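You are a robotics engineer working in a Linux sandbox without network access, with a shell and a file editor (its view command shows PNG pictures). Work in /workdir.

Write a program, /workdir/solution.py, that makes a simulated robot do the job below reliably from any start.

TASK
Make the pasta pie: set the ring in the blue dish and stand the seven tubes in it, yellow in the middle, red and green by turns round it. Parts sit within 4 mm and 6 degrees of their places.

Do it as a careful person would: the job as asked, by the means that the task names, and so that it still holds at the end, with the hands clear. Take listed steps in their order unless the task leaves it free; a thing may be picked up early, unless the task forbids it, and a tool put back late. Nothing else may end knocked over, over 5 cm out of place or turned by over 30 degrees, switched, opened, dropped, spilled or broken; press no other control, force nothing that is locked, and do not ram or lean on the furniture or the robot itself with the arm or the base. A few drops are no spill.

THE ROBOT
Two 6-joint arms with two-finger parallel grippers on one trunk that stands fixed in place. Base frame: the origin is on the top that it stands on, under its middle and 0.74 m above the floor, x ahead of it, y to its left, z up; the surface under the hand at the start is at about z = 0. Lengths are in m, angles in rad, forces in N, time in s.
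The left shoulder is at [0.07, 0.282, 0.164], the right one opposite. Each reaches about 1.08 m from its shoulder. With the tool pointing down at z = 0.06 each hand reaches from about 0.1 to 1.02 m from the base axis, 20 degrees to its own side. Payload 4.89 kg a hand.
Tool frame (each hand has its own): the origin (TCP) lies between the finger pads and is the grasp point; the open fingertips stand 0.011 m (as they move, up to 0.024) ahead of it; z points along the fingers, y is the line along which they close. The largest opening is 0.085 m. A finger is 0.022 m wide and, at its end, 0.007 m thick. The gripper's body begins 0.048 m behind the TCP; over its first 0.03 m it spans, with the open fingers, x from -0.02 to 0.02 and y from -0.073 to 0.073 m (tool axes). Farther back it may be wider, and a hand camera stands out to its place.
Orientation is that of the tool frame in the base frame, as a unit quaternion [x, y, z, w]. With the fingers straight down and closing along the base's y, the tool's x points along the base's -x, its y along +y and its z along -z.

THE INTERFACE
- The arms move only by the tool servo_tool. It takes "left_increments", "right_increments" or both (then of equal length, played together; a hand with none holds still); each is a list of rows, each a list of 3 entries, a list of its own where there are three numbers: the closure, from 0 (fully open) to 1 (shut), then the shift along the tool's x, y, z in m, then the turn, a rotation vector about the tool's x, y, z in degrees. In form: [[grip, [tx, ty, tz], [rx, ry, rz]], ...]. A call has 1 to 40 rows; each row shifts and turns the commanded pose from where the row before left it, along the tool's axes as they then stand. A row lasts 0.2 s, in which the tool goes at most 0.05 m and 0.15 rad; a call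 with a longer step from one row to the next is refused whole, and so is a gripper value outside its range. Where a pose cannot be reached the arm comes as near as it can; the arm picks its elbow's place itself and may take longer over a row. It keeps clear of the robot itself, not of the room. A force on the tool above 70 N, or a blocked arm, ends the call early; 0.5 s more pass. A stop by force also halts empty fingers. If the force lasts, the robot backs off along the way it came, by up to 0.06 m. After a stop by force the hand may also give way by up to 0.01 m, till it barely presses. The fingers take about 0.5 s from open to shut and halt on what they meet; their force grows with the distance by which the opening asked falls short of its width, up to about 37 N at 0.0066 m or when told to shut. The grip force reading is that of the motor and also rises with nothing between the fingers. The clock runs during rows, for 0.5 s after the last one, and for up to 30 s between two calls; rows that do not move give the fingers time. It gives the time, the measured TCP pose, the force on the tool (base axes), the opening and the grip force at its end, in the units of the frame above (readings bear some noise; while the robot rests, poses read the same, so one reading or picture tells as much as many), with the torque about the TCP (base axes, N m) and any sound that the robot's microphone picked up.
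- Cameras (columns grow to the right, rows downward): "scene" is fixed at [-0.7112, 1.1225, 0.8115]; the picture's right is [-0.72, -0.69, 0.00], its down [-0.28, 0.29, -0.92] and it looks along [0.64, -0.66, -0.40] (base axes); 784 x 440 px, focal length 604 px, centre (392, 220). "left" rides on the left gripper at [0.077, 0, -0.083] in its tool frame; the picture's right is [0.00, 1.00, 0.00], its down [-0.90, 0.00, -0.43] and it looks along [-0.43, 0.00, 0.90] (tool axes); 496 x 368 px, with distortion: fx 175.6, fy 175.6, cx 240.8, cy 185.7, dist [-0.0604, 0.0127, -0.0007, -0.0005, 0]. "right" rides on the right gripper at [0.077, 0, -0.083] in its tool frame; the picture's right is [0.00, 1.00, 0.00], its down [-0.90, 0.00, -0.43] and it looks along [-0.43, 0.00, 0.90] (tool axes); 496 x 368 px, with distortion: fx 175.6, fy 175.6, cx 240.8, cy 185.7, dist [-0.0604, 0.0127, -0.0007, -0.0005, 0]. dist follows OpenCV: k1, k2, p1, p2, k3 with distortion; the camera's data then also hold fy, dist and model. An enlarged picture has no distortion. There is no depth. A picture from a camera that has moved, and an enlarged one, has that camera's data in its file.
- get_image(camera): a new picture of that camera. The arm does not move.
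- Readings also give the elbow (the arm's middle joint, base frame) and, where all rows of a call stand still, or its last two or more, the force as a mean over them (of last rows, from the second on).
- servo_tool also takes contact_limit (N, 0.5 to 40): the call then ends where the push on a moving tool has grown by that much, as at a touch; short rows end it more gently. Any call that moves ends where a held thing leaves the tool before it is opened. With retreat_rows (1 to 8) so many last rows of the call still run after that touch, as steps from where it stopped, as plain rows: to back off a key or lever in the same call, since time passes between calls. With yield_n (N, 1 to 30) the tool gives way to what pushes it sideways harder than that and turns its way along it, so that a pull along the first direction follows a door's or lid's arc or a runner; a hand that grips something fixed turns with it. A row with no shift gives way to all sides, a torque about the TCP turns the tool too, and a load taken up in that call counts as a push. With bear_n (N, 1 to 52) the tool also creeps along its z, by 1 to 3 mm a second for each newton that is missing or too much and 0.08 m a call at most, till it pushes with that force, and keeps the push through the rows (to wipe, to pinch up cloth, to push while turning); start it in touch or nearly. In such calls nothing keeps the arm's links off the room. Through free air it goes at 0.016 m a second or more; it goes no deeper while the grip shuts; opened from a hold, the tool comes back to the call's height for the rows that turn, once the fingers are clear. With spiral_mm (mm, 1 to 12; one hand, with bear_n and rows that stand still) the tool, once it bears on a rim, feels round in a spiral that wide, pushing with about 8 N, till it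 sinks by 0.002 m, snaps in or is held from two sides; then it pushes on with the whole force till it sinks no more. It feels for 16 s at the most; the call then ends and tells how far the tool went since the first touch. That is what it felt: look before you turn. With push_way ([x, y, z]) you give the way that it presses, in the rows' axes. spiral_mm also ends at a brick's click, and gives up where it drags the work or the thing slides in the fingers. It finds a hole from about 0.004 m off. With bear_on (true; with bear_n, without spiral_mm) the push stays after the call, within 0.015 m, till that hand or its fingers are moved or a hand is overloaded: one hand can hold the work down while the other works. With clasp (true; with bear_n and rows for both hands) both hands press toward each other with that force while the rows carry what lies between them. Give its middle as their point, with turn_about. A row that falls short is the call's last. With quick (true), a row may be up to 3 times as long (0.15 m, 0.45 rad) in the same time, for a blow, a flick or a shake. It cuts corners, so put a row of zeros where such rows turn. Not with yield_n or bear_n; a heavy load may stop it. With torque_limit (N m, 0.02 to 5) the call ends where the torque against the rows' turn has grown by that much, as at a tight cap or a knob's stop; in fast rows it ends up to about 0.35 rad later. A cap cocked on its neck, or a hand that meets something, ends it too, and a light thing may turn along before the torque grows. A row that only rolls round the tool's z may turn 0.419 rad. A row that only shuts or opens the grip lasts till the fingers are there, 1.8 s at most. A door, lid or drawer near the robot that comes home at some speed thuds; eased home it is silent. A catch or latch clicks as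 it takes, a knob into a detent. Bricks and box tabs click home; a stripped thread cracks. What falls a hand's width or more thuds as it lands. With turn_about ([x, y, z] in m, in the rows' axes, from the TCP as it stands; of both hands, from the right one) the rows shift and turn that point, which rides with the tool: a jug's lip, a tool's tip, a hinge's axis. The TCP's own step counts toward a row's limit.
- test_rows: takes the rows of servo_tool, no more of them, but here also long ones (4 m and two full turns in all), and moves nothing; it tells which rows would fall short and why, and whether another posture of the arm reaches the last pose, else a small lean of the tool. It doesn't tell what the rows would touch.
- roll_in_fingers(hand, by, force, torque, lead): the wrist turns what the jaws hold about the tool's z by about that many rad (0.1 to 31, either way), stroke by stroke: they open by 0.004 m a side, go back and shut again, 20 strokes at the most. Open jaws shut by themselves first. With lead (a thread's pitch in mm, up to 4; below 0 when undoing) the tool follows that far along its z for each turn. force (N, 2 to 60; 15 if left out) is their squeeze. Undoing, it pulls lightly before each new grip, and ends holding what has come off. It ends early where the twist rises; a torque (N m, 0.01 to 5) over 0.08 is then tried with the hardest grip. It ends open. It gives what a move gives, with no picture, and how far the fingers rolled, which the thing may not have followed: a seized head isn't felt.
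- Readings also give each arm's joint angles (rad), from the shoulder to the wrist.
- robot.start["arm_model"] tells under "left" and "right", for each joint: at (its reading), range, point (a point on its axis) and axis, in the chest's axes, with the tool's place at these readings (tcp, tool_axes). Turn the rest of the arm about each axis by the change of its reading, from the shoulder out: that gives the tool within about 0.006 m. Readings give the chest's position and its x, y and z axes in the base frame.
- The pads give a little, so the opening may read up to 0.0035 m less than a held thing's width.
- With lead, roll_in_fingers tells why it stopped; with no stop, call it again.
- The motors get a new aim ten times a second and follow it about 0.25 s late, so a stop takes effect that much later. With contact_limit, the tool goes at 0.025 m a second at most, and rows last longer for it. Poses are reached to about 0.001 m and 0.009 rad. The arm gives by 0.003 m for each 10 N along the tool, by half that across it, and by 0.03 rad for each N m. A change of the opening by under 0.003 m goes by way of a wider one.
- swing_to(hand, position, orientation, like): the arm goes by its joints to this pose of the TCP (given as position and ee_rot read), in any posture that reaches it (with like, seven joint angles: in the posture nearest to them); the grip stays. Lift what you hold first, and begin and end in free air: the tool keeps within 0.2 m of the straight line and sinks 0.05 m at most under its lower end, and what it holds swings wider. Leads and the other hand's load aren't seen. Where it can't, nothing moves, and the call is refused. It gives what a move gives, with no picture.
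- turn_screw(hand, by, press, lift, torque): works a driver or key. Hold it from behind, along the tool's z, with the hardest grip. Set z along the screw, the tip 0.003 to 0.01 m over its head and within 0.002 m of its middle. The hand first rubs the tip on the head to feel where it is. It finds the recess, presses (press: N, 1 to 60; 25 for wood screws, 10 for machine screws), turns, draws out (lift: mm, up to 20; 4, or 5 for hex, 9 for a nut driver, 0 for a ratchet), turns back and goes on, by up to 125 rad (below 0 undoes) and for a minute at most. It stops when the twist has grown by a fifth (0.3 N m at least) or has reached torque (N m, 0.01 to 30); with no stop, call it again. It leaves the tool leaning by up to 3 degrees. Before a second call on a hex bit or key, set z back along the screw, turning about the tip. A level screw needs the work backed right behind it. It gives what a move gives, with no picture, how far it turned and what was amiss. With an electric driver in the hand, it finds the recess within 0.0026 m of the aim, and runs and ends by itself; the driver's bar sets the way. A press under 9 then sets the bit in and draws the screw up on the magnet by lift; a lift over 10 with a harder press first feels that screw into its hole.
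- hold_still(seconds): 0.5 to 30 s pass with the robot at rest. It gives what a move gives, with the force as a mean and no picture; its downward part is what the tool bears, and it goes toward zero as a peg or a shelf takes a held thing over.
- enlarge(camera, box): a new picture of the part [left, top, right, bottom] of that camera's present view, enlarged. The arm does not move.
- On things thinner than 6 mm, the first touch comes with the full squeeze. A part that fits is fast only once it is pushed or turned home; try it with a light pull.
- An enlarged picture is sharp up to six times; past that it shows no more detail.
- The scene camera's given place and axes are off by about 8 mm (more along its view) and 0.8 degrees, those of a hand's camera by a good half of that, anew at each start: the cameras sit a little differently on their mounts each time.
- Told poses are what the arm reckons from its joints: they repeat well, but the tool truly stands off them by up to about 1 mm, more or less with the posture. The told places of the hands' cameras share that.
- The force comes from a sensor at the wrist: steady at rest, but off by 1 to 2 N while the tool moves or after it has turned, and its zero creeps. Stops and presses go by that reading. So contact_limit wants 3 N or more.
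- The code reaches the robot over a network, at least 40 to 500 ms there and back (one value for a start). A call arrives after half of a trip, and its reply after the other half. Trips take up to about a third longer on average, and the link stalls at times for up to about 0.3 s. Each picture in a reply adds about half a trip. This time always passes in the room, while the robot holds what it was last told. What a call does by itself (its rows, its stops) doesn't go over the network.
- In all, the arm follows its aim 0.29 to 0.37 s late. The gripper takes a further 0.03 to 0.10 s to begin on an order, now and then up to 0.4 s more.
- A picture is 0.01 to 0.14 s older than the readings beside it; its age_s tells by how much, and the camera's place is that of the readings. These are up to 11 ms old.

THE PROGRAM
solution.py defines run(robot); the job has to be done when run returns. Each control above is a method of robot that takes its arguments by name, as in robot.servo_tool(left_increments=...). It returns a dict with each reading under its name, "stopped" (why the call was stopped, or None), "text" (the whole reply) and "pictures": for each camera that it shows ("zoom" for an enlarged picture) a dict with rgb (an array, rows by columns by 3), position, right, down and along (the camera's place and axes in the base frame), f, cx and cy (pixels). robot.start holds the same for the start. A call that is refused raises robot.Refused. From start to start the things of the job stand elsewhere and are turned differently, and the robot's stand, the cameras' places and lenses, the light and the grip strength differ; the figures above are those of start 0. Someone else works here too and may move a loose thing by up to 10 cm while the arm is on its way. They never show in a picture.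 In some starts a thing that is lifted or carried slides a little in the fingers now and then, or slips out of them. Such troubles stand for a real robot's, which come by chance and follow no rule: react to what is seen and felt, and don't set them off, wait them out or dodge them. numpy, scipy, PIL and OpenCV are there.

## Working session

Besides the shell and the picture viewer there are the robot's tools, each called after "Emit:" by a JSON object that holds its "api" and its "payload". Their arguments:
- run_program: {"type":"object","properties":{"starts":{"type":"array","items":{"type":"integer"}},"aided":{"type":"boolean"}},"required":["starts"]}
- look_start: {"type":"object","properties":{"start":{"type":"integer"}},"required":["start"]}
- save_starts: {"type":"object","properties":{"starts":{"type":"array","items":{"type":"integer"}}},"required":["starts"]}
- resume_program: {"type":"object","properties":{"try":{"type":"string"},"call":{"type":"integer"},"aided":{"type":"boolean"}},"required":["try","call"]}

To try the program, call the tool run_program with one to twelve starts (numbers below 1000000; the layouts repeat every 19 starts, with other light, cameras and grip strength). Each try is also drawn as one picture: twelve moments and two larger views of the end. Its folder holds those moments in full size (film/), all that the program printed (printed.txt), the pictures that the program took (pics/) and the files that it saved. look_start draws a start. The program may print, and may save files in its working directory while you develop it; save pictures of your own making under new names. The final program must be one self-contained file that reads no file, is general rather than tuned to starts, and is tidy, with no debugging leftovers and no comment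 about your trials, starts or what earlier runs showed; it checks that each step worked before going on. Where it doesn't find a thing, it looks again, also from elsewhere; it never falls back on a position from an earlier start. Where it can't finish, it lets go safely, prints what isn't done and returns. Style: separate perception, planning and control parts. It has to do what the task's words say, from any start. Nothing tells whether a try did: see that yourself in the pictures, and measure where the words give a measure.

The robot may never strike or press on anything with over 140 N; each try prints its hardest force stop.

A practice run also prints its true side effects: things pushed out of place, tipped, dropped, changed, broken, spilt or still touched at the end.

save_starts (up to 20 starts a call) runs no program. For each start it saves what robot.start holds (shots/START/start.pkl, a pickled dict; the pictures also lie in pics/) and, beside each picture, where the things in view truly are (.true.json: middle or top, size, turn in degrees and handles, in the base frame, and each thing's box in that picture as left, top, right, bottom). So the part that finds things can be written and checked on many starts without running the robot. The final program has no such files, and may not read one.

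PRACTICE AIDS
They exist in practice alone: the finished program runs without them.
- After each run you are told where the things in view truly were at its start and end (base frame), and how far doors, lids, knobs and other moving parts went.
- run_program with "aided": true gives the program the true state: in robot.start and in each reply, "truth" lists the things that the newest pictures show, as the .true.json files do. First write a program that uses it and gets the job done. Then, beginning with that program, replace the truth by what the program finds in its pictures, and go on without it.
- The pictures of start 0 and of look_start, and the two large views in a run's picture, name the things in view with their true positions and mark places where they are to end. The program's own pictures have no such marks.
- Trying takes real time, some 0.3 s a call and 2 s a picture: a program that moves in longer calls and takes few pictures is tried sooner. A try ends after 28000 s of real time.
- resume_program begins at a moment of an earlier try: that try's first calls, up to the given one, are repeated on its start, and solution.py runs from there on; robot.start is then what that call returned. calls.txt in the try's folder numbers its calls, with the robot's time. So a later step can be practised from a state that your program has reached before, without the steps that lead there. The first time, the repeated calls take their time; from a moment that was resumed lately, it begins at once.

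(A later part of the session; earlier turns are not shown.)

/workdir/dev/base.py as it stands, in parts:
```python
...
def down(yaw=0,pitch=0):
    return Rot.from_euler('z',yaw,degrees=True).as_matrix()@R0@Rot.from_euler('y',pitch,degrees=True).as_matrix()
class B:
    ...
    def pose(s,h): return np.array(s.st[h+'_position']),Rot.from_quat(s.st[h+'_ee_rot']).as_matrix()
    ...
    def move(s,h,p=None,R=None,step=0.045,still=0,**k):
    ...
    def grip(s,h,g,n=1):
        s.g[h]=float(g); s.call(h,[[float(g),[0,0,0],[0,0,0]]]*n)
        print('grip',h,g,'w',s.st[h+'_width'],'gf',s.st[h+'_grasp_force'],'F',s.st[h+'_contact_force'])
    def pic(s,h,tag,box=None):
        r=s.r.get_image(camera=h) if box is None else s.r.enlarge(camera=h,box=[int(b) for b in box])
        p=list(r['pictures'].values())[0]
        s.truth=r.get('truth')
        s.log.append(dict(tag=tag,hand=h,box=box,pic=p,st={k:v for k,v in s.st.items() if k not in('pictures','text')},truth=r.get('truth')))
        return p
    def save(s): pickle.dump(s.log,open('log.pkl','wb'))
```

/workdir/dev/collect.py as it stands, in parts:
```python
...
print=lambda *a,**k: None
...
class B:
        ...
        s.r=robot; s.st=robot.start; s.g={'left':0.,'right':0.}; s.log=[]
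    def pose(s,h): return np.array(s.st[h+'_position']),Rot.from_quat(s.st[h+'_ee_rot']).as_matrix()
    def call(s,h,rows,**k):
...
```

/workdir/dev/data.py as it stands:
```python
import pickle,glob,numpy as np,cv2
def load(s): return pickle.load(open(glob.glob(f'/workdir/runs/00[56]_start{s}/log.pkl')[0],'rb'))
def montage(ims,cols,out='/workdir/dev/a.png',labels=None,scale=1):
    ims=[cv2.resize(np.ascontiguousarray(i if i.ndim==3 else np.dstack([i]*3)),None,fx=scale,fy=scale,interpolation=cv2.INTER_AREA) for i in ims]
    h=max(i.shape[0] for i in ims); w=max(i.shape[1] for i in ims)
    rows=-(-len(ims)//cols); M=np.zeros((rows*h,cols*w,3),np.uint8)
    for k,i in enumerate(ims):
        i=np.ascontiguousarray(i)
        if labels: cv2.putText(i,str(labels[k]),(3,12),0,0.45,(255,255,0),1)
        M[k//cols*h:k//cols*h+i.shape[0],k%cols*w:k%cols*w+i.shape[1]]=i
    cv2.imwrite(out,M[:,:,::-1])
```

View /workdir/dev/a.png

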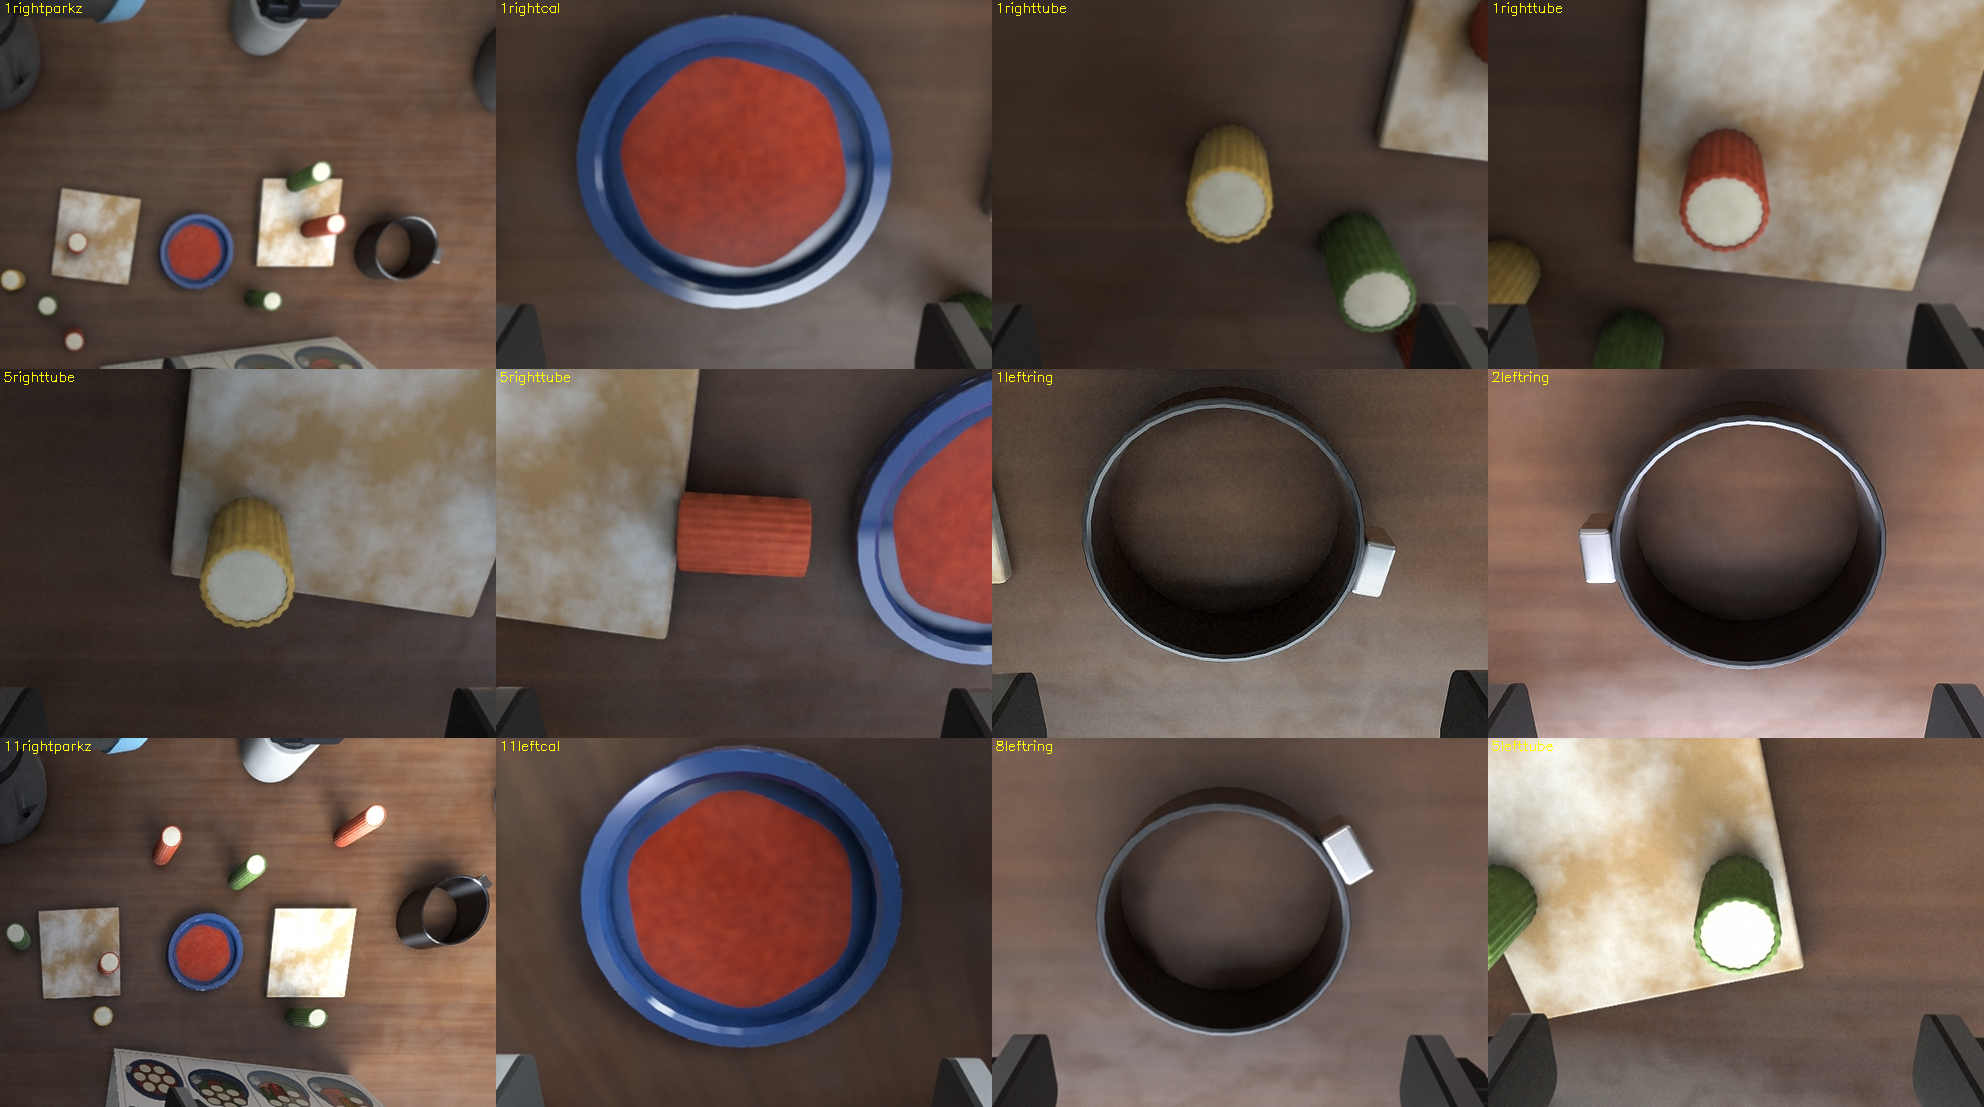

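```bash
cd /workdir/dev; cat > cal1.py <<'E'
from data import *
from scipy.spatial.transform import Rotation as Rot
from scipy.optimize import least_squares
from scipy.ndimage import map_coordinates, gaussian_filter1d
def proj(p,m,X):
    A=np.array([p['right'],p['down'],p['along']]); C=p['position']+m[:3]@A
    A=Rot.from_rotvec(m[3:]).as_matrix().T@A
    q=(X-C)@A.T
    return q[...,:2]/q[...,2:]*p['f']+[p['cx']-0.5,p['cy']-0.5]
phi=np.linspace(0,2*np.pi,120,endpoint=False); E=np.c_[np.cos(phi),np.sin(phi),0*phi]; T=np.c_[-np.sin(phi),np.cos(phi),0*phi]
def outline(p,c,prof):
    cr=E@(p['position']-c); cz=p['position'][2]
    k=np.argmax((prof[:,0][None]-cr[:,None])/(cz-prof[:,1][None]),1)
    return c+E*prof[k,0:1]+np.array([0,0,1])*prof[k,1:2],k
def edges(F,uv,n,reach):
    s=np.arange(-reach,reach+.01,0.5)
    P=uv[:,None]+n[:,None]*s[None,:,None]
    v=map_coordinates(F,[P[...,1],P[...,0]],order=1,cval=np.nan)
    g=-gaussian_filter1d(v,1.5,axis=1,order=1,mode='nearest'); ok=~np.isnan(g).any(1); g=np.nan_to_num(g)
    i=np.clip(g.argmax(1),1,len(s)-2); r=np.arange(len(i))
    a,b,c=g[r,i-1],g[r,i],g[r,i+1]
    d=np.clip(0.5*(a-c)/np.minimum(a-2*b+c,-1e-9),-1,1)
    return uv+n*(s[i]+d*0.5)[:,None],b*ok
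def calib(es,c0,prof,ret=False):
    x=np.r_[np.zeros(6),c0[:2]]
    Fs=[cv2.GaussianBlur(e['pic']['rgb'].astype(np.float32)@np.float32([-1,0,1]),(0,0),0.8) for e in es]
    for reach in (0.014,0.004,0.002):
        obs=[]
        for e,F in zip(es,Fs):
            p=e['pic']; X,k=outline(p,np.r_[x[6:8],0],prof); uv=proj(p,x[:6],X)
            t=proj(p,x[:6],X+T*1e-4)-uv; n=np.c_[t[:,1],-t[:,0]]; n/=np.linalg.norm(n,axis=1)[:,None]
            n*=np.sign(((proj(p,x[:6],X+E*1e-4)-uv)*n).sum(1))[:,None]
            sc=p['f']/((X-p['position'])@p['along']).mean()
            q,w=edges(F,uv,n,max(3,reach*sc)); obs.append((p,q,n,w>1.5,sc))
        r=least_squares(lambda x:res(x,obs,prof),x,loss='cauchy',f_scale=reach*150,x_scale=1e-3); x=r.x
    return x,obs
def res(x,obs,prof):
    out=[(((proj(p,x[:6],outline(p,np.r_[x[6:8],0],prof)[0])-q)*n).sum(1)/sc*1000)[ok] for p,q,n,ok,sc in obs]
    return np.concatenate(out+[x[:3]/0.004*0.1,x[3:6]/0.008*0.1])
if __name__=='__main__':
    np.set_printoptions(precision=2,suppress=True,linewidth=150)
    prof=np.array([[0.06,0.0165],[0.06,0.012]])
    allobs=[]
    for s in range(19):
        L=load(s); c0=np.array([t for t in L[0]['things'] if 'dish' in t['name']][0]['centre'])
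        for h in ('left','right'):
            es=[e for e in L if e['tag']=='cal' and e['hand']==h]
            x,obs=calib(es,c0,prof); allobs.append((x,obs))
            per=[]
            for o in obs:
                r=least_squares(lambda d:res(np.r_[x[:6],x[6:]+d],[o],prof),[0,0],loss='cauchy',f_scale=0.3,x_scale=1e-3); per.append(np.hypot(*r.x)*1000)
            if s<8: print(s,h[0],x[:3]*1000,np.degrees(x[3:6]),(x[6:]-c0[:2])*1000,'res %.2f'%np.median(abs(res(x,obs,prof))),np.array(per))
    pickle.dump(allobs,open('calobs.pkl','wb'))
    def joint(v,sub):
        pr=v[:4].reshape(2,2)
        return np.concatenate([res(v[4+8*i:12+8*i],o,pr) for i,(x,o) in enumerate(sub)])
    for sub in (allobs[:6],allobs[6:12],allobs[12:18]):
        r=least_squares(joint,np.r_[prof.ravel(),np.concatenate([x for x,o in sub])],args=(sub,),loss='cauchy',f_scale=0.3,x_scale=1e-3,max_nfev=12)
        print(r.x[:4]*1000,np.median(abs(r.fun)))
E
time python3 cal1.py
```

```text
0 l [-0.47 -6.65  0.31] [-0.05  0.02  0.2 ] [ 0.37 -0.11] res 0.13 [0.09 0.13 0.53 0.09 0.09 0.12]
0 r [-1.56 -4.96  1.3 ] [ 0.23  0.15 -0.07] [0.4  0.38] res 0.13 [0.1  0.56 0.41 0.06 0.13 0.06]
1 l [-0.21 -0.2   6.26] [-0.17  0.06  0.33] [0.2  0.28] res 0.11 [0.02 0.37 0.41 0.11 0.02 0.09]
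1 r [ 1.78 -0.72 -1.87] [ 0.4   0.8  -0.23] [1.46 0.5 ] res 0.12 [0.04 0.18 0.09 0.13 0.08 0.11]
2 l [ 0.83 -2.82  3.53] [-0.02  0.17 -0.12] [ 0.29 -0.38] res 0.14 [0.12 0.17 0.77 0.12 0.1  0.08]
2 r [ 0.62 -2.18 -2.58] [-0.01 -0.19 -0.03] [-0.02 -0.44] res 0.14 [0.06 0.3  0.32 0.19 0.09 0.1 ]
3 l [ 2.58 -0.34  0.2 ] [0.13 0.37 0.04] [-0.11  0.01] res 0.10 [0.1  0.14 0.47 0.01 0.06 0.02]
3 r [-3.41  0.98  7.37] [ 0.2  -0.28 -0.14] [-0.85 -0.14] res 0.14 [0.1  0.06 0.49 0.18 0.19 0.14]
4 l [ 4.76  0.21 -2.34] [-0.19 -0.44 -0.42] [0.07 0.  ] res 0.10 [0.07 0.23 0.22 0.09 0.02 0.12]
4 r [-2.31 -4.04 -0.91] [ 0.   -0.73  0.17] [-0.1   0.96] res 0.14 [0.08 0.46 0.31 0.28 0.18 0.2 ]
5 l [ 1.2   4.08 -6.36] [ 0.06 -0.19 -0.09] [0.32 0.33] res 0.10 [0.06 0.2  0.36 0.11 0.08 0.08]
5 r [ 1.36 -2.84  4.95] [ 0.04 -0.35  0.05] [-0.47 -0.06] res 0.12 [0.08 0.32 0.17 0.14 0.11 0.2 ]
6 l [ 0.71 -2.17 -1.58] [-0.33  0.52 -0.17] [ 0.21 -0.3 ] res 0.12 [0.06 0.36 0.31 0.07 0.09 0.05]
6 r [ 0.07 -7.95 -5.31] [ 0.38  0.1  -0.48] [-0.08  0.66] res 0.15 [0.08 0.15 0.37 0.42 0.07 0.2 ]
7 l [ 5.31 -0.33  7.65] [-0.6  -0.84  0.42] [0.27 0.64] res 0.12 [0.09 0.3  0.48 0.08 0.22 0.06]
7 r [-4.78 -0.01  6.81] [-0.2   0.06  0.12] [-0.21  0.26] res 0.08 [0.02 0.19 0.17 0.15 0.09 0.11]
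[59.87 28.58 59.64 27.35] 0.09159689854620193
[59.93 18.52 59.89 18.21] 0.09558370479534739
[59.96 23.36 59.47 20.98] 0.09769756903355414
real	0m5.092s
user	0m6.614s
sys	0m0.429s
```

```bash
cd /workdir/dev; cat > cal2.py <<'E'
from cal1 import *
np.set_printoptions(precision=2,suppress=True,linewidth=150)
for prof in ([[0.0599,0.0167]],[[0.0597,0.017],[0.06,0.016]],[[0.0599,0.0167],[0.0599,0.015]]):
    prof=np.array(prof); PER=[];D=[];bins=[[] for _ in range(9)]; M={}
    for s in range(19):
        L=load(s); c0=np.array([t for t in L[0]['things'] if 'dish' in t['name']][0]['centre'])
        for h in ('left','right'):
            es=[e for e in L if e['tag']=='cal' and e['hand']==h]
            x,obs=calib(es,c0,prof); D.append((x[6:]-c0[:2])*1000); M[s,h]=x
            per=[]
            for o in obs:
                r=least_squares(lambda d:res(np.r_[x[:6],x[6:]+d],[o],prof),[0,0],loss='cauchy',f_scale=0.3,x_scale=1e-3); per.append(r.x*1000)
                p=o[0]; sl=((E@(p['position']-np.r_[x[6:],0])-0.06)/(p['position'][2]-0.017))[o[3]]
                for a,b in zip(sl,res(x,[o],prof)): bins[int(np.clip((a+0.9)/0.15,0,8))].append(b)
            PER.append(per)
    print(prof.ravel()*1000,'\n',np.mean(PER,0).ravel(),'\n',np.std(PER,0).ravel(),np.mean(D,0),np.std(D,0)); print(np.array([np.median(b) if b else 0 for b in bins]))
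    if len(prof)==1: pickle.dump(M,open('mounts.pkl','wb'))
ims=[]
for s,h,i in ((2,'left',2),(0,'left',4)):
    e=[e for e in load(s) if e['tag']=='cal' and e['hand']==h][i]; im=e['pic']['rgb']
    ims.append(cv2.resize(im[40:260,290:496] if i==2 else im[0:220,200:406],None,fx=3,fy=3,interpolation=cv2.INTER_CUBIC))
im=cv2.imread('/workdir/runs/004_start16/pics/072_zoom.png')[40:260,140:346,::-1]; ims.append(cv2.resize(im,None,fx=3,fy=3,interpolation=cv2.INTER_CUBIC))
montage(ims,3)
E
time python3 cal2.py
```

```text
[59.9 16.7] 
 [-0.03 -0.04  0.05  0.03  0.06  0.03 -0.04  0.    0.01 -0.04 -0.05  0.01] 
 [0.04 0.05 0.05 0.1  0.06 0.13 0.06 0.11 0.09 0.07 0.07 0.1 ] [0.06 0.06] [0.54 0.41]
[-0.07  0.01  0.02  0.01  0.03 -0.02 -0.02  0.03  0.  ]
[59.7 17.  60.  16. ] 
 [ 0.04 -0.04  0.06 -0.05  0.05  0.12 -0.05 -0.   -0.01 -0.03 -0.06  0.01] 
 [0.03 0.05 0.06 0.11 0.06 0.13 0.06 0.13 0.09 0.06 0.06 0.1 ] [0.07 0.06] [0.54 0.41]
[-0.    0.07  0.01 -0.05 -0.04 -0.01  0.05  0.2   0.  ]
[59.9 16.7 59.9 15. ] 
 [ 0.   -0.04  0.09 -0.06  0.1   0.14 -0.05 -0.   -0.03 -0.04 -0.06  0.01] 
 [0.03 0.05 0.06 0.1  0.07 0.13 0.05 0.13 0.09 0.06 0.06 0.11] [0.08 0.06] [0.54 0.41]
[-0.05  0.03  0.03  0.    0.01 -0.05  0.03  0.31  0.  ]
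real	0m7.432s
user	0m7.446s
sys	0m0.148s
```

View /workdir/dev/a.png

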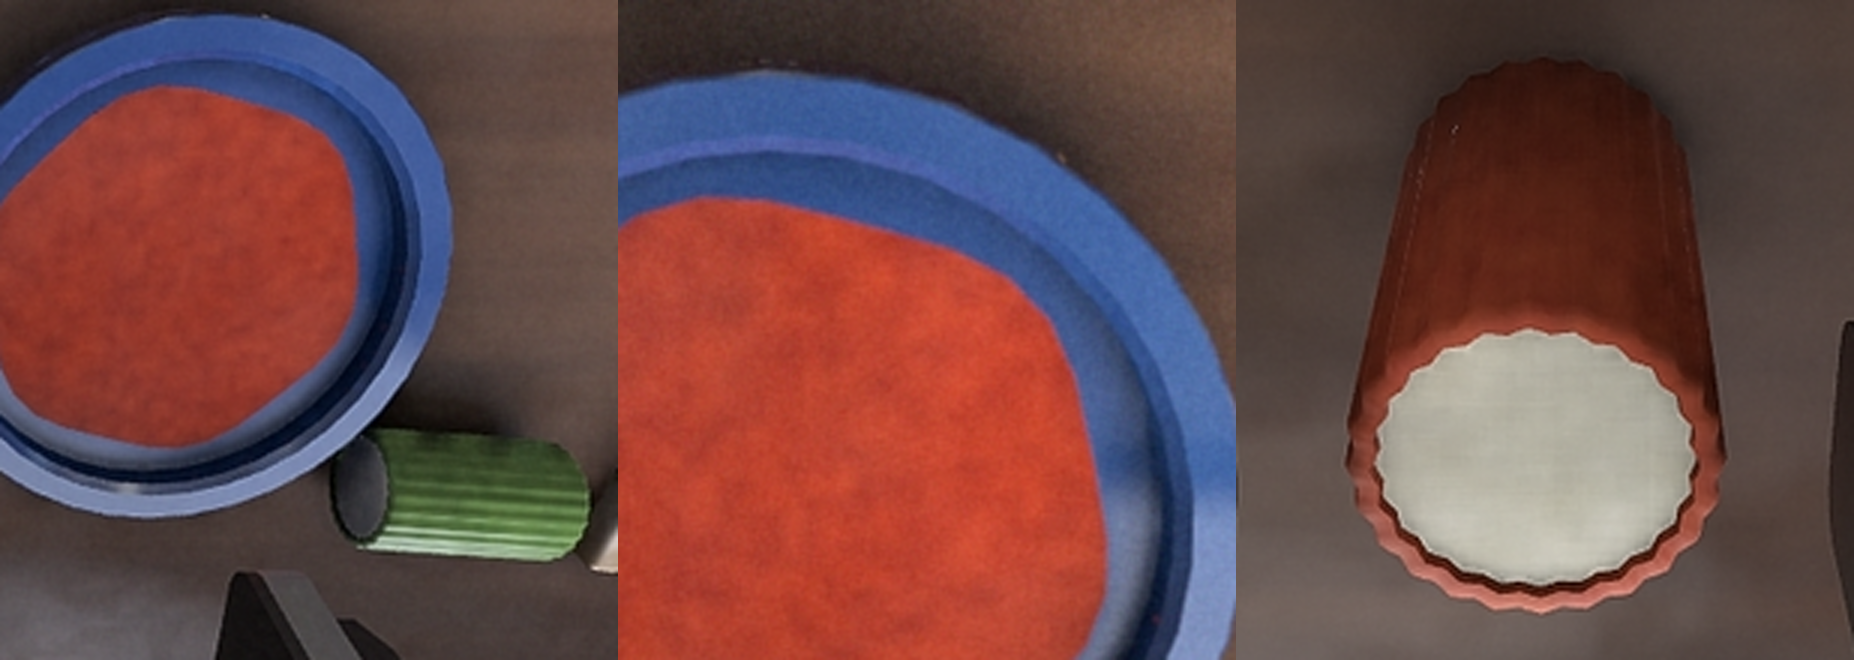

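```bash
cd /workdir/dev
cat >> data.py <<'E'
COL=['yellow','red','green','red','green','red','green']
def things(L):
    T=L[0]['things']; tubes=[t for t in T if 'tube' in t['name']]
    key=lambda t:tuple(t['centre'])
    before=set()
    for e in L:
        o=[key(t) for t in e['truth'] if 'tube' in t['name']]
        before|={(a,b) for i,a in enumerate(o) for b in o[i+1:]}
    for _ in range(3): before|={(a,d) for a,b in before for c,d in before if b==c}
    tubes.sort(key=lambda t:sum(1 for a,b in before if b==key(t)))
    for t,c in zip(tubes,COL): t['colour']=c
    g=lambda n:[t for t in T if n in t['name']]
    return dict(tubes=tubes,dish=g('dish')[0],ring=g('ring')[0],boards=g('board'),leaflet=g('leaflet')[0])
E
cat > col.py <<'E'
from cal1 import *
M=pickle.load(open('mounts.pkl','rb'))
S={k:[] for k in ['red','green','yellow','table','board','cream']}
rng=np.random.default_rng(0)
for s in range(19):
    L=load(s); W=things(L)
    for e in L:
        if e['tag'] not in('parkz','tube'): continue
        p=e['pic']; m=M[s,e['hand']][:6]; im=cv2.GaussianBlur(p['rgb'].astype(np.float32),(0,0),1)
        def samp(X):
            uv=np.round(proj(p,m,X)).astype(int); ok=(uv[:,0]>=0)&(uv[:,0]<496)&(uv[:,1]>=0)&(uv[:,1]<290)&((X-p['position'])@p['along']>0.05)
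            return list(im[uv[ok,1],uv[ok,0]])
        for t in W['tubes']:
            c=np.array(t['centre']); v=p['position']-c
            if t['tilt']: X=c+[0,0,0.014]+rng.uniform(-.005,.005,(6,3))*[1,1,0]
            else:
                S['cream']+=samp(c[None]+[0,0,0.023])
                if np.hypot(*v[:2])<0.3*v[2]: continue
                v[2]=0; v/=np.linalg.norm(v); X=c+v*0.015+rng.uniform(-1,1,(6,1))*[0,0,0.012]+rng.uniform(-.007,.007,(6,1))*[-v[1],v[0],0]
            S[t['colour']]+=samp(X)
        X=rng.uniform([0.15,-0.5,0],[W['leaflet']['centre'][0]-0.15,0.42,0],(120,3))
        oth=np.array([t['centre'] for t in L[0]['things']])
        S['table']+=samp(X[np.linalg.norm(X[:,None,:2]-oth[None,:,:2],axis=2).min(1)>0.11])
        tb=np.array([t['centre'] for t in W['tubes']])
        for b in W['boards']:
            X=np.array(b['centre'])+rng.uniform(-.05,.05,(40,3))*[1,1,0]+[0,0,0.005]
            S['board']+=samp(X[np.linalg.norm(X[:,None,:2]-tb[None,:,:2],axis=2).min(1)>0.08])
pickle.dump(S,open('colours.pkl','wb'))
cols=dict(table=(120,120,120),board=(0,200,255),cream=(255,0,255),red=(255,0,0),green=(0,200,0),yellow=(255,255,0))
A=np.zeros((600,800,3),np.uint8);B=A.copy()
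for k,c in cols.items():
    v=np.array(S[k],np.float32); hsv=cv2.cvtColor(v[None]/255,cv2.COLOR_RGB2HSV)[0]; hsv[:,0]=(hsv[:,0]+60)%360-60
    print(k,len(v),np.round(np.percentile(hsv,[1,5,50,95,99],axis=0).T,2).tolist())
    for h,s,vv in hsv:
        cv2.circle(A,(int((h+20)*5),int(600-600*s)),1,c,-1)
        if k!='green': cv2.circle(B,(int(vv*790),int(600-600*s)),1,c,-1)
montage([A,B],2)
E
python3 col.py | python3 -c "
import sys,re
for l in sys.stdin: print(re.sub(r'(\.\d\d)\d+',r'\1',l),end='')"
```

```text
table 1300 [[12.35, 15.99, 21.7, 25.79, 28.46], [0.19, 0.24, 0.36, 0.47, 0.51], [0.18, 0.22, 0.41, 0.63, 0.74]]
board 903 [[20.85, 27.81, 37.15, 171.43, 219.5], [0.0, 0.01, 0.13, 0.37, 0.42], [0.45, 0.55, 0.82, 1.0, 1.0]]
cream 286 [[-7.07, 31.01, 68.82, 209.94, 257.39], [0.0, 0.0, 0.05, 0.13, 0.16], [0.56, 0.62, 0.88, 1.0, 1.0]]
red 901 [[7.3, 8.99, 11.69, 14.06, 17.53], [0.45, 0.55, 0.68, 0.76, 0.78], [0.2, 0.24, 0.46, 0.92, 0.99]]
green 840 [[69.01, 75.94, 89.24, 101.52, 103.84], [0.26, 0.32, 0.44, 0.51, 0.53], [0.12, 0.15, 0.29, 0.61, 0.73]]
yellow 144 [[35.8, 36.27, 40.16, 47.52, 47.76], [0.46, 0.47, 0.57, 0.64, 0.65], [0.23, 0.26, 0.4, 0.72, 0.75]]
```

View /workdir/dev/a.png

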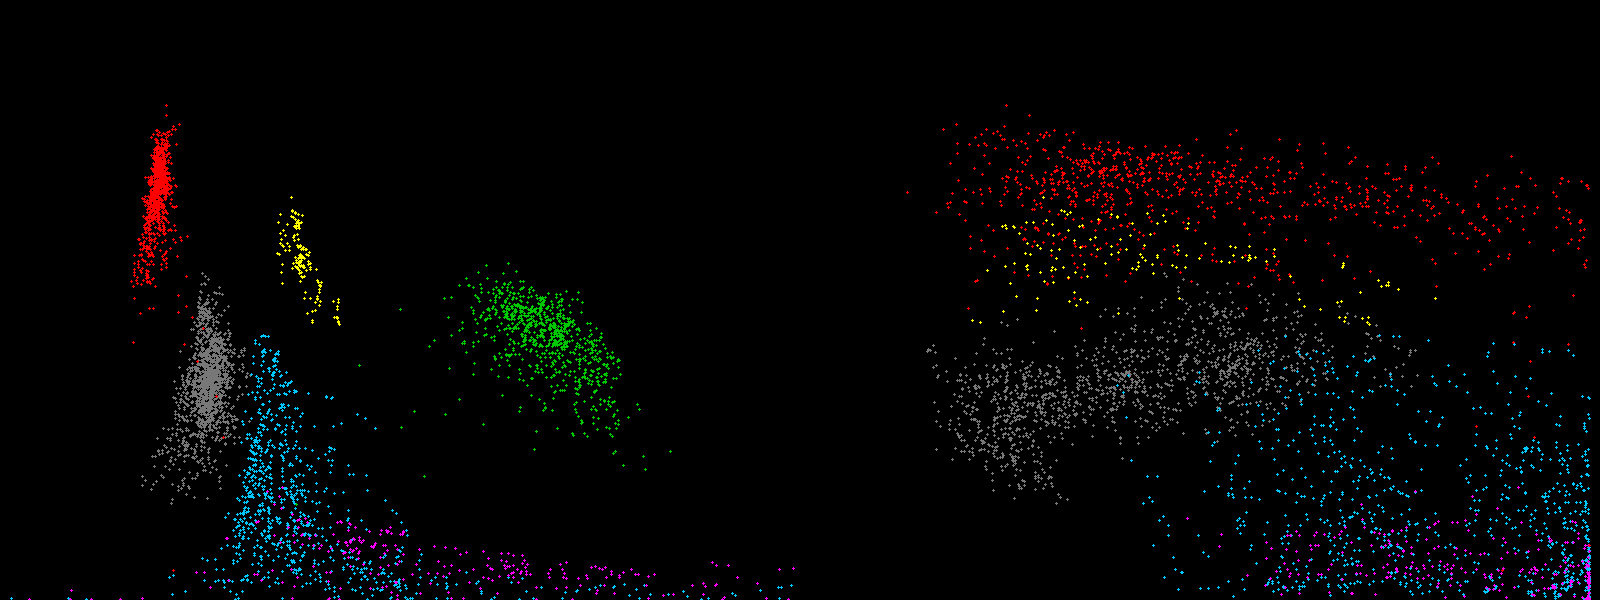

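```bash
cd /workdir
cat dev/base.py - > solution.py <<'E'
out=open('out.txt','w')
import builtins
print=lambda *a,**k: None
P=lambda *a: builtins.print(*a,file=out,flush=True)
def run(robot):
    b=B(robot)
    for h in ('left','right'):
        p,R=b.pose(h); b.move(h,[p[0],p[1],0.36])
    b.move('right',[0.44,-0.3,0.36])
    sc=robot.start['pictures']['scene']
    c=np.array([0.62,0.45,0.42])
    def box(X,half):
        q=np.array([sc['right'],sc['down'],sc['along']])@(X-sc['position']); u,v=q[:2]/q[2]*sc['f']+[sc['cx'],sc['cy']]; r=half*sc['f']/q[2]
        return [max(0,u-r),max(0,v-r),u+r,v+r]
    c=np.array([0.55,0.42,0.25])
    v=sc['position']-c; v/=np.linalg.norm(v)
    z=np.array([0,0,-1.]); z-=v*(z@v); z/=np.linalg.norm(z)
    b.grip('left',0.65)
    for R in (np.c_[v,np.cross(z,v),z],np.c_[np.cross(v,z),v,z]):
        b.move('left',c,R,still=2)
        b.pic('scene','g',box(c-0.06*z,0.11)); b.pic('scene','g',box(c,0.045))
    b.move('left',[0.4,0.2,0.3],down())
    P(robot.test_rows(left_increments=[[0,[0.1,0,0],[0,0,0]]]))
    P(robot.test_rows(left_increments=[[0,[0.1,0,0],[0,0,170]],[0,[0.,0,0],[0,0,100]]]))
    b.move('left',[0.355,0.0,0.16],down())
    rng=np.random.default_rng(0)
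    for k in range(4):
        t=np.array([0.355,0,0.13])+rng.uniform(-.03,.03,3)*[1,1,0]; R=down(rng.uniform(-60,60))
        b.move('left',t+[0,0,0.03],R)
        for dz in (0,0,0,0,-0.003,-0.006,-0.009,-0.03):
            b.move('left',t+[0,0,dz],R,still=1)
            p1,R1=b.pose('left'); P(dz,np.round((p1-t-[0,0,dz])*1000,1),np.round(Rot.from_matrix(R1@R.T).as_rotvec(degrees=True),2),np.round((p1+R1[:,2]*.06-t-[0,0,dz-.06])*1000,1))
        P('')
    b.save()
E
```

```text
(no output)
```

Emit:
{"api": "run_program", "payload": {"starts": [10]}}

```text
start 10: the program ran to its end; ended at 62 s after 50 calls; force stops 0; side effects: none; picture: runs/007_start10/film.png
truly, at the start (base frame, m): baking ring middle [0.344, 0.398, 0.017], turned 100.0 degrees; filled pasta tube middle [0.453, -0.183, 0.024], turned 110.0 degrees; filled pasta tube middle [0.337, 0.236, 0.034], turned -4.0 degrees; filled pasta tube middle [0.469, 0.1, 0.015], turned 13.0 degrees; filled pasta tube middle [0.336, -0.135, 0.034], turned 136.0 degrees; filled pasta tube middle [0.44, -0.124, 0.015], turned 90.0 degrees; filled pasta tube middle [0.235, -0.298, 0.024], turned 94.0 degrees; leaflet middle [0.636, 0.039, 0.133], turned -90.0 degrees; floured board middle [0.334, -0.157, 0.005], turned -89.0 degrees; iron pie dish middle [0.355, 0.011, 0.009], turned -90.0 degrees
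truly, at the end (base frame, m): baking ring middle [0.344, 0.398, 0.017], turned 100.0 degrees; filled pasta tube middle [0.453, -0.183, 0.024], turned 110.0 degrees; filled pasta tube middle [0.337, 0.236, 0.034], turned -4.0 degrees; filled pasta tube middle [0.469, 0.1, 0.015], turned 13.0 degrees; filled pasta tube middle [0.336, -0.135, 0.034], turned 136.0 degrees; filled pasta tube middle [0.19, 0.05, 0.024], turned 48.0 degrees; filled pasta tube middle [0.44, -0.124, 0.015], turned 90.0 degrees; filled pasta tube middle [0.235, -0.298, 0.024], turned 94.0 degrees; iron pie dish middle [0.355, 0.011, 0.009], turned -90.0 degrees; floured board middle [0.334, -0.157, 0.005], turned -89.0 degrees; floured board middle [0.388, 0.184, 0.005], turned -78.0 degrees; leaflet middle [0.636, 0.039, 0.133], turned -90.0 degrees
```

```bash
cd /workdir/dev; cat ../runs/007_start10/out.txt; python3 - <<'E'
from cal1 import *
L=pickle.load(open('/workdir/runs/007_start10/log.pkl','rb'))
ims=[]
for i,e in enumerate(L):
    R=Rot.from_quat(e['st']['left_ee_rot']).as_matrix(); c=np.array(e['st']['left_position'])
    half,z0,step=((0.11,-0.06,0.02),(0.045,0,0.01))[i%2]
    g=np.linspace(-half,half,480); U,V=np.meshgrid(g,g+z0)
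    X=c+U[...,None]*R[:,1 if i<2 else 0]+V[...,None]*R[:,2]
    uv=proj(e['pic'],np.zeros(6),X).astype(np.float32)
    im=cv2.remap(e['pic']['rgb'],uv[...,0],uv[...,1],cv2.INTER_LINEAR); im=(255*(im/255)**0.5).astype(np.uint8)
    for t in np.arange(-0.2,0.2,step):
        a=int(round((t+half)/2/half*479)); b=int(round((t-z0+half)/2/half*479)); col=(255,0,0) if abs(t)<1e-6 else (0,200,0)
        cv2.line(im,(a,0),(a,479),col,1); cv2.line(im,(0,b),(479,b),col,1)
    ims.append(im)
montage(ims,4)
E
```

```text
{'stopped': None, 'text': 'every row is in reach', 'every row is in reach': '', 'pictures': {}}
{'stopped': None, 'text': 'left hand would fall short: row 2 (row 2: joint 6 at its end (1 is at the shoulder); short by 0.002 m and 1.326 rad; another posture of the arm reaches the last pose)', 'left hand would fall short': 'row 2 (row 2: joint 6 at its end (1 is at the shoulder); short by 0.002 m and 1.326 rad; another posture of the arm reaches the last pose)', 'pictures': {}}
0 [ 0.2 -0.2  0.3] [-0.1   0.06  0.02] [ 0.1 -0.3  0.3]
0 [ 0.2 -0.2  0.3] [-0.06 -0.1   0.02] [ 0.3 -0.2  0.3]
0 [-0.4  0.6 -0.5] [-0.06 -0.1   0.02] [-0.3  0.6 -0.5]
0 [ 0.1 -0.5  0.1] [-0.06 -0.1   0.02] [ 0.2 -0.5  0.1]
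-0.003 [-0.   0.1 -0.3] [ 0.02  0.51 -0.39] [-0.6  0.1 -0.3]
-0.006 [-0.   0.1 -0.2] [-0.27 -0.25  0.12] [ 0.2 -0.2 -0.2]
-0.009 [-0.  -0.2  0.4] [ 0.26 -0.01  0.12] [-0.   0.1  0.4]
-0.03 [-0.2  0.3  0.2] [-0.06 -0.1  -0.39] [-0.1  0.3  0.2]

0 [-0.2  0.7 -0.2] [-0.22 -0.05  0.12] [-0.1  0.5 -0.2]
0 [ 0.2 -0.2 -0.2] [-0.22 -0.05  0.12] [ 0.3 -0.4 -0.2]
0 [ 0.  -0.1  0.3] [ 0.22  0.05 -0.25] [-0.1  0.2  0.3]
0 [ 0.  -0.1  0.3] [ 0.22  0.05 -0.25] [-0.1  0.2  0.3]
-0.003 [ 0.2 -0.1 -0.5] [-0.22 -0.05  0.23] [ 0.3 -0.3 -0.5]
-0.006 [0.1 0.1 0.5] [-0.22 -0.05  0.23] [ 0.2 -0.1  0.5]
-0.009 [ 0.  -0.2 -0.5] [ 0.22  0.05 -0.25] [-0.1  0.1 -0.5]
-0.03 [-0.2  0.6  0.5] [0.2  0.17 0.23] [-0.4  0.8  0.5]

0 [ 0.3 -0.   0.2] [ 0.26 -0.01 -0.07] [0.3 0.3 0.2]
0 [ 0.2 -0.   0.2] [-0.37 -0.18 -0.07] [ 0.4 -0.4  0.2]
0 [ 0.2 -0.   0.1] [ 0.26 -0.01 -0.07] [0.2 0.3 0.1]
0 [-0.4 -0.4 -0.5] [-0.07  0.57 -0.07] [-1.  -0.5 -0.5]
-0.003 [0.3 0.1 0.6] [-0.21 -0.14 -0.07] [ 0.4 -0.1  0.6]
-0.006 [ 0.2 -0.2 -0.9] [ 0.26 -0.01  0.49] [ 0.2  0.1 -0.9]
-0.009 [-0.6  0.4  0.5] [-0.21 -0.14 -0.07] [-0.5  0.2  0.5]
-0.03 [-0.4  0.2 -0.1] [ 0.16  0.04 -0.07] [-0.5  0.4 -0.1]

0 [ 0.2 -0.1  0.2] [-0.18  0.18 -0.09] [-0.  -0.3  0.2]
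0 [ 0.1 -0.1  0.1] [-0.18 -0.18  0.28] [ 0.2 -0.3  0.1]
0 [ 0.2 -0.2  0.1] [ 0.11 -0.04 -0.09] [ 0.2 -0.1  0.1]
0 [ 0.3 -0.1  0.1] [ 0.11 -0.04 -0.09] [ 0.3 -0.   0.1]
-0.003 [ 0.2  0.2 -0.7] [ 0.11 -0.04 -0.09] [ 0.2  0.3 -0.7]
-0.006 [-0.8 -0.2  0.3] [-0.06  0.51  0.38] [-1.4 -0.3  0.3]
-0.009 [0.1 0.4 0.4] [-0.29 -0.14 -0.09] [0.2 0.1 0.4]
-0.03 [ 0.5 -0.1 -0.6] [ 0.18  0.18 -0.09] [ 0.3  0.1 -0.6]
```

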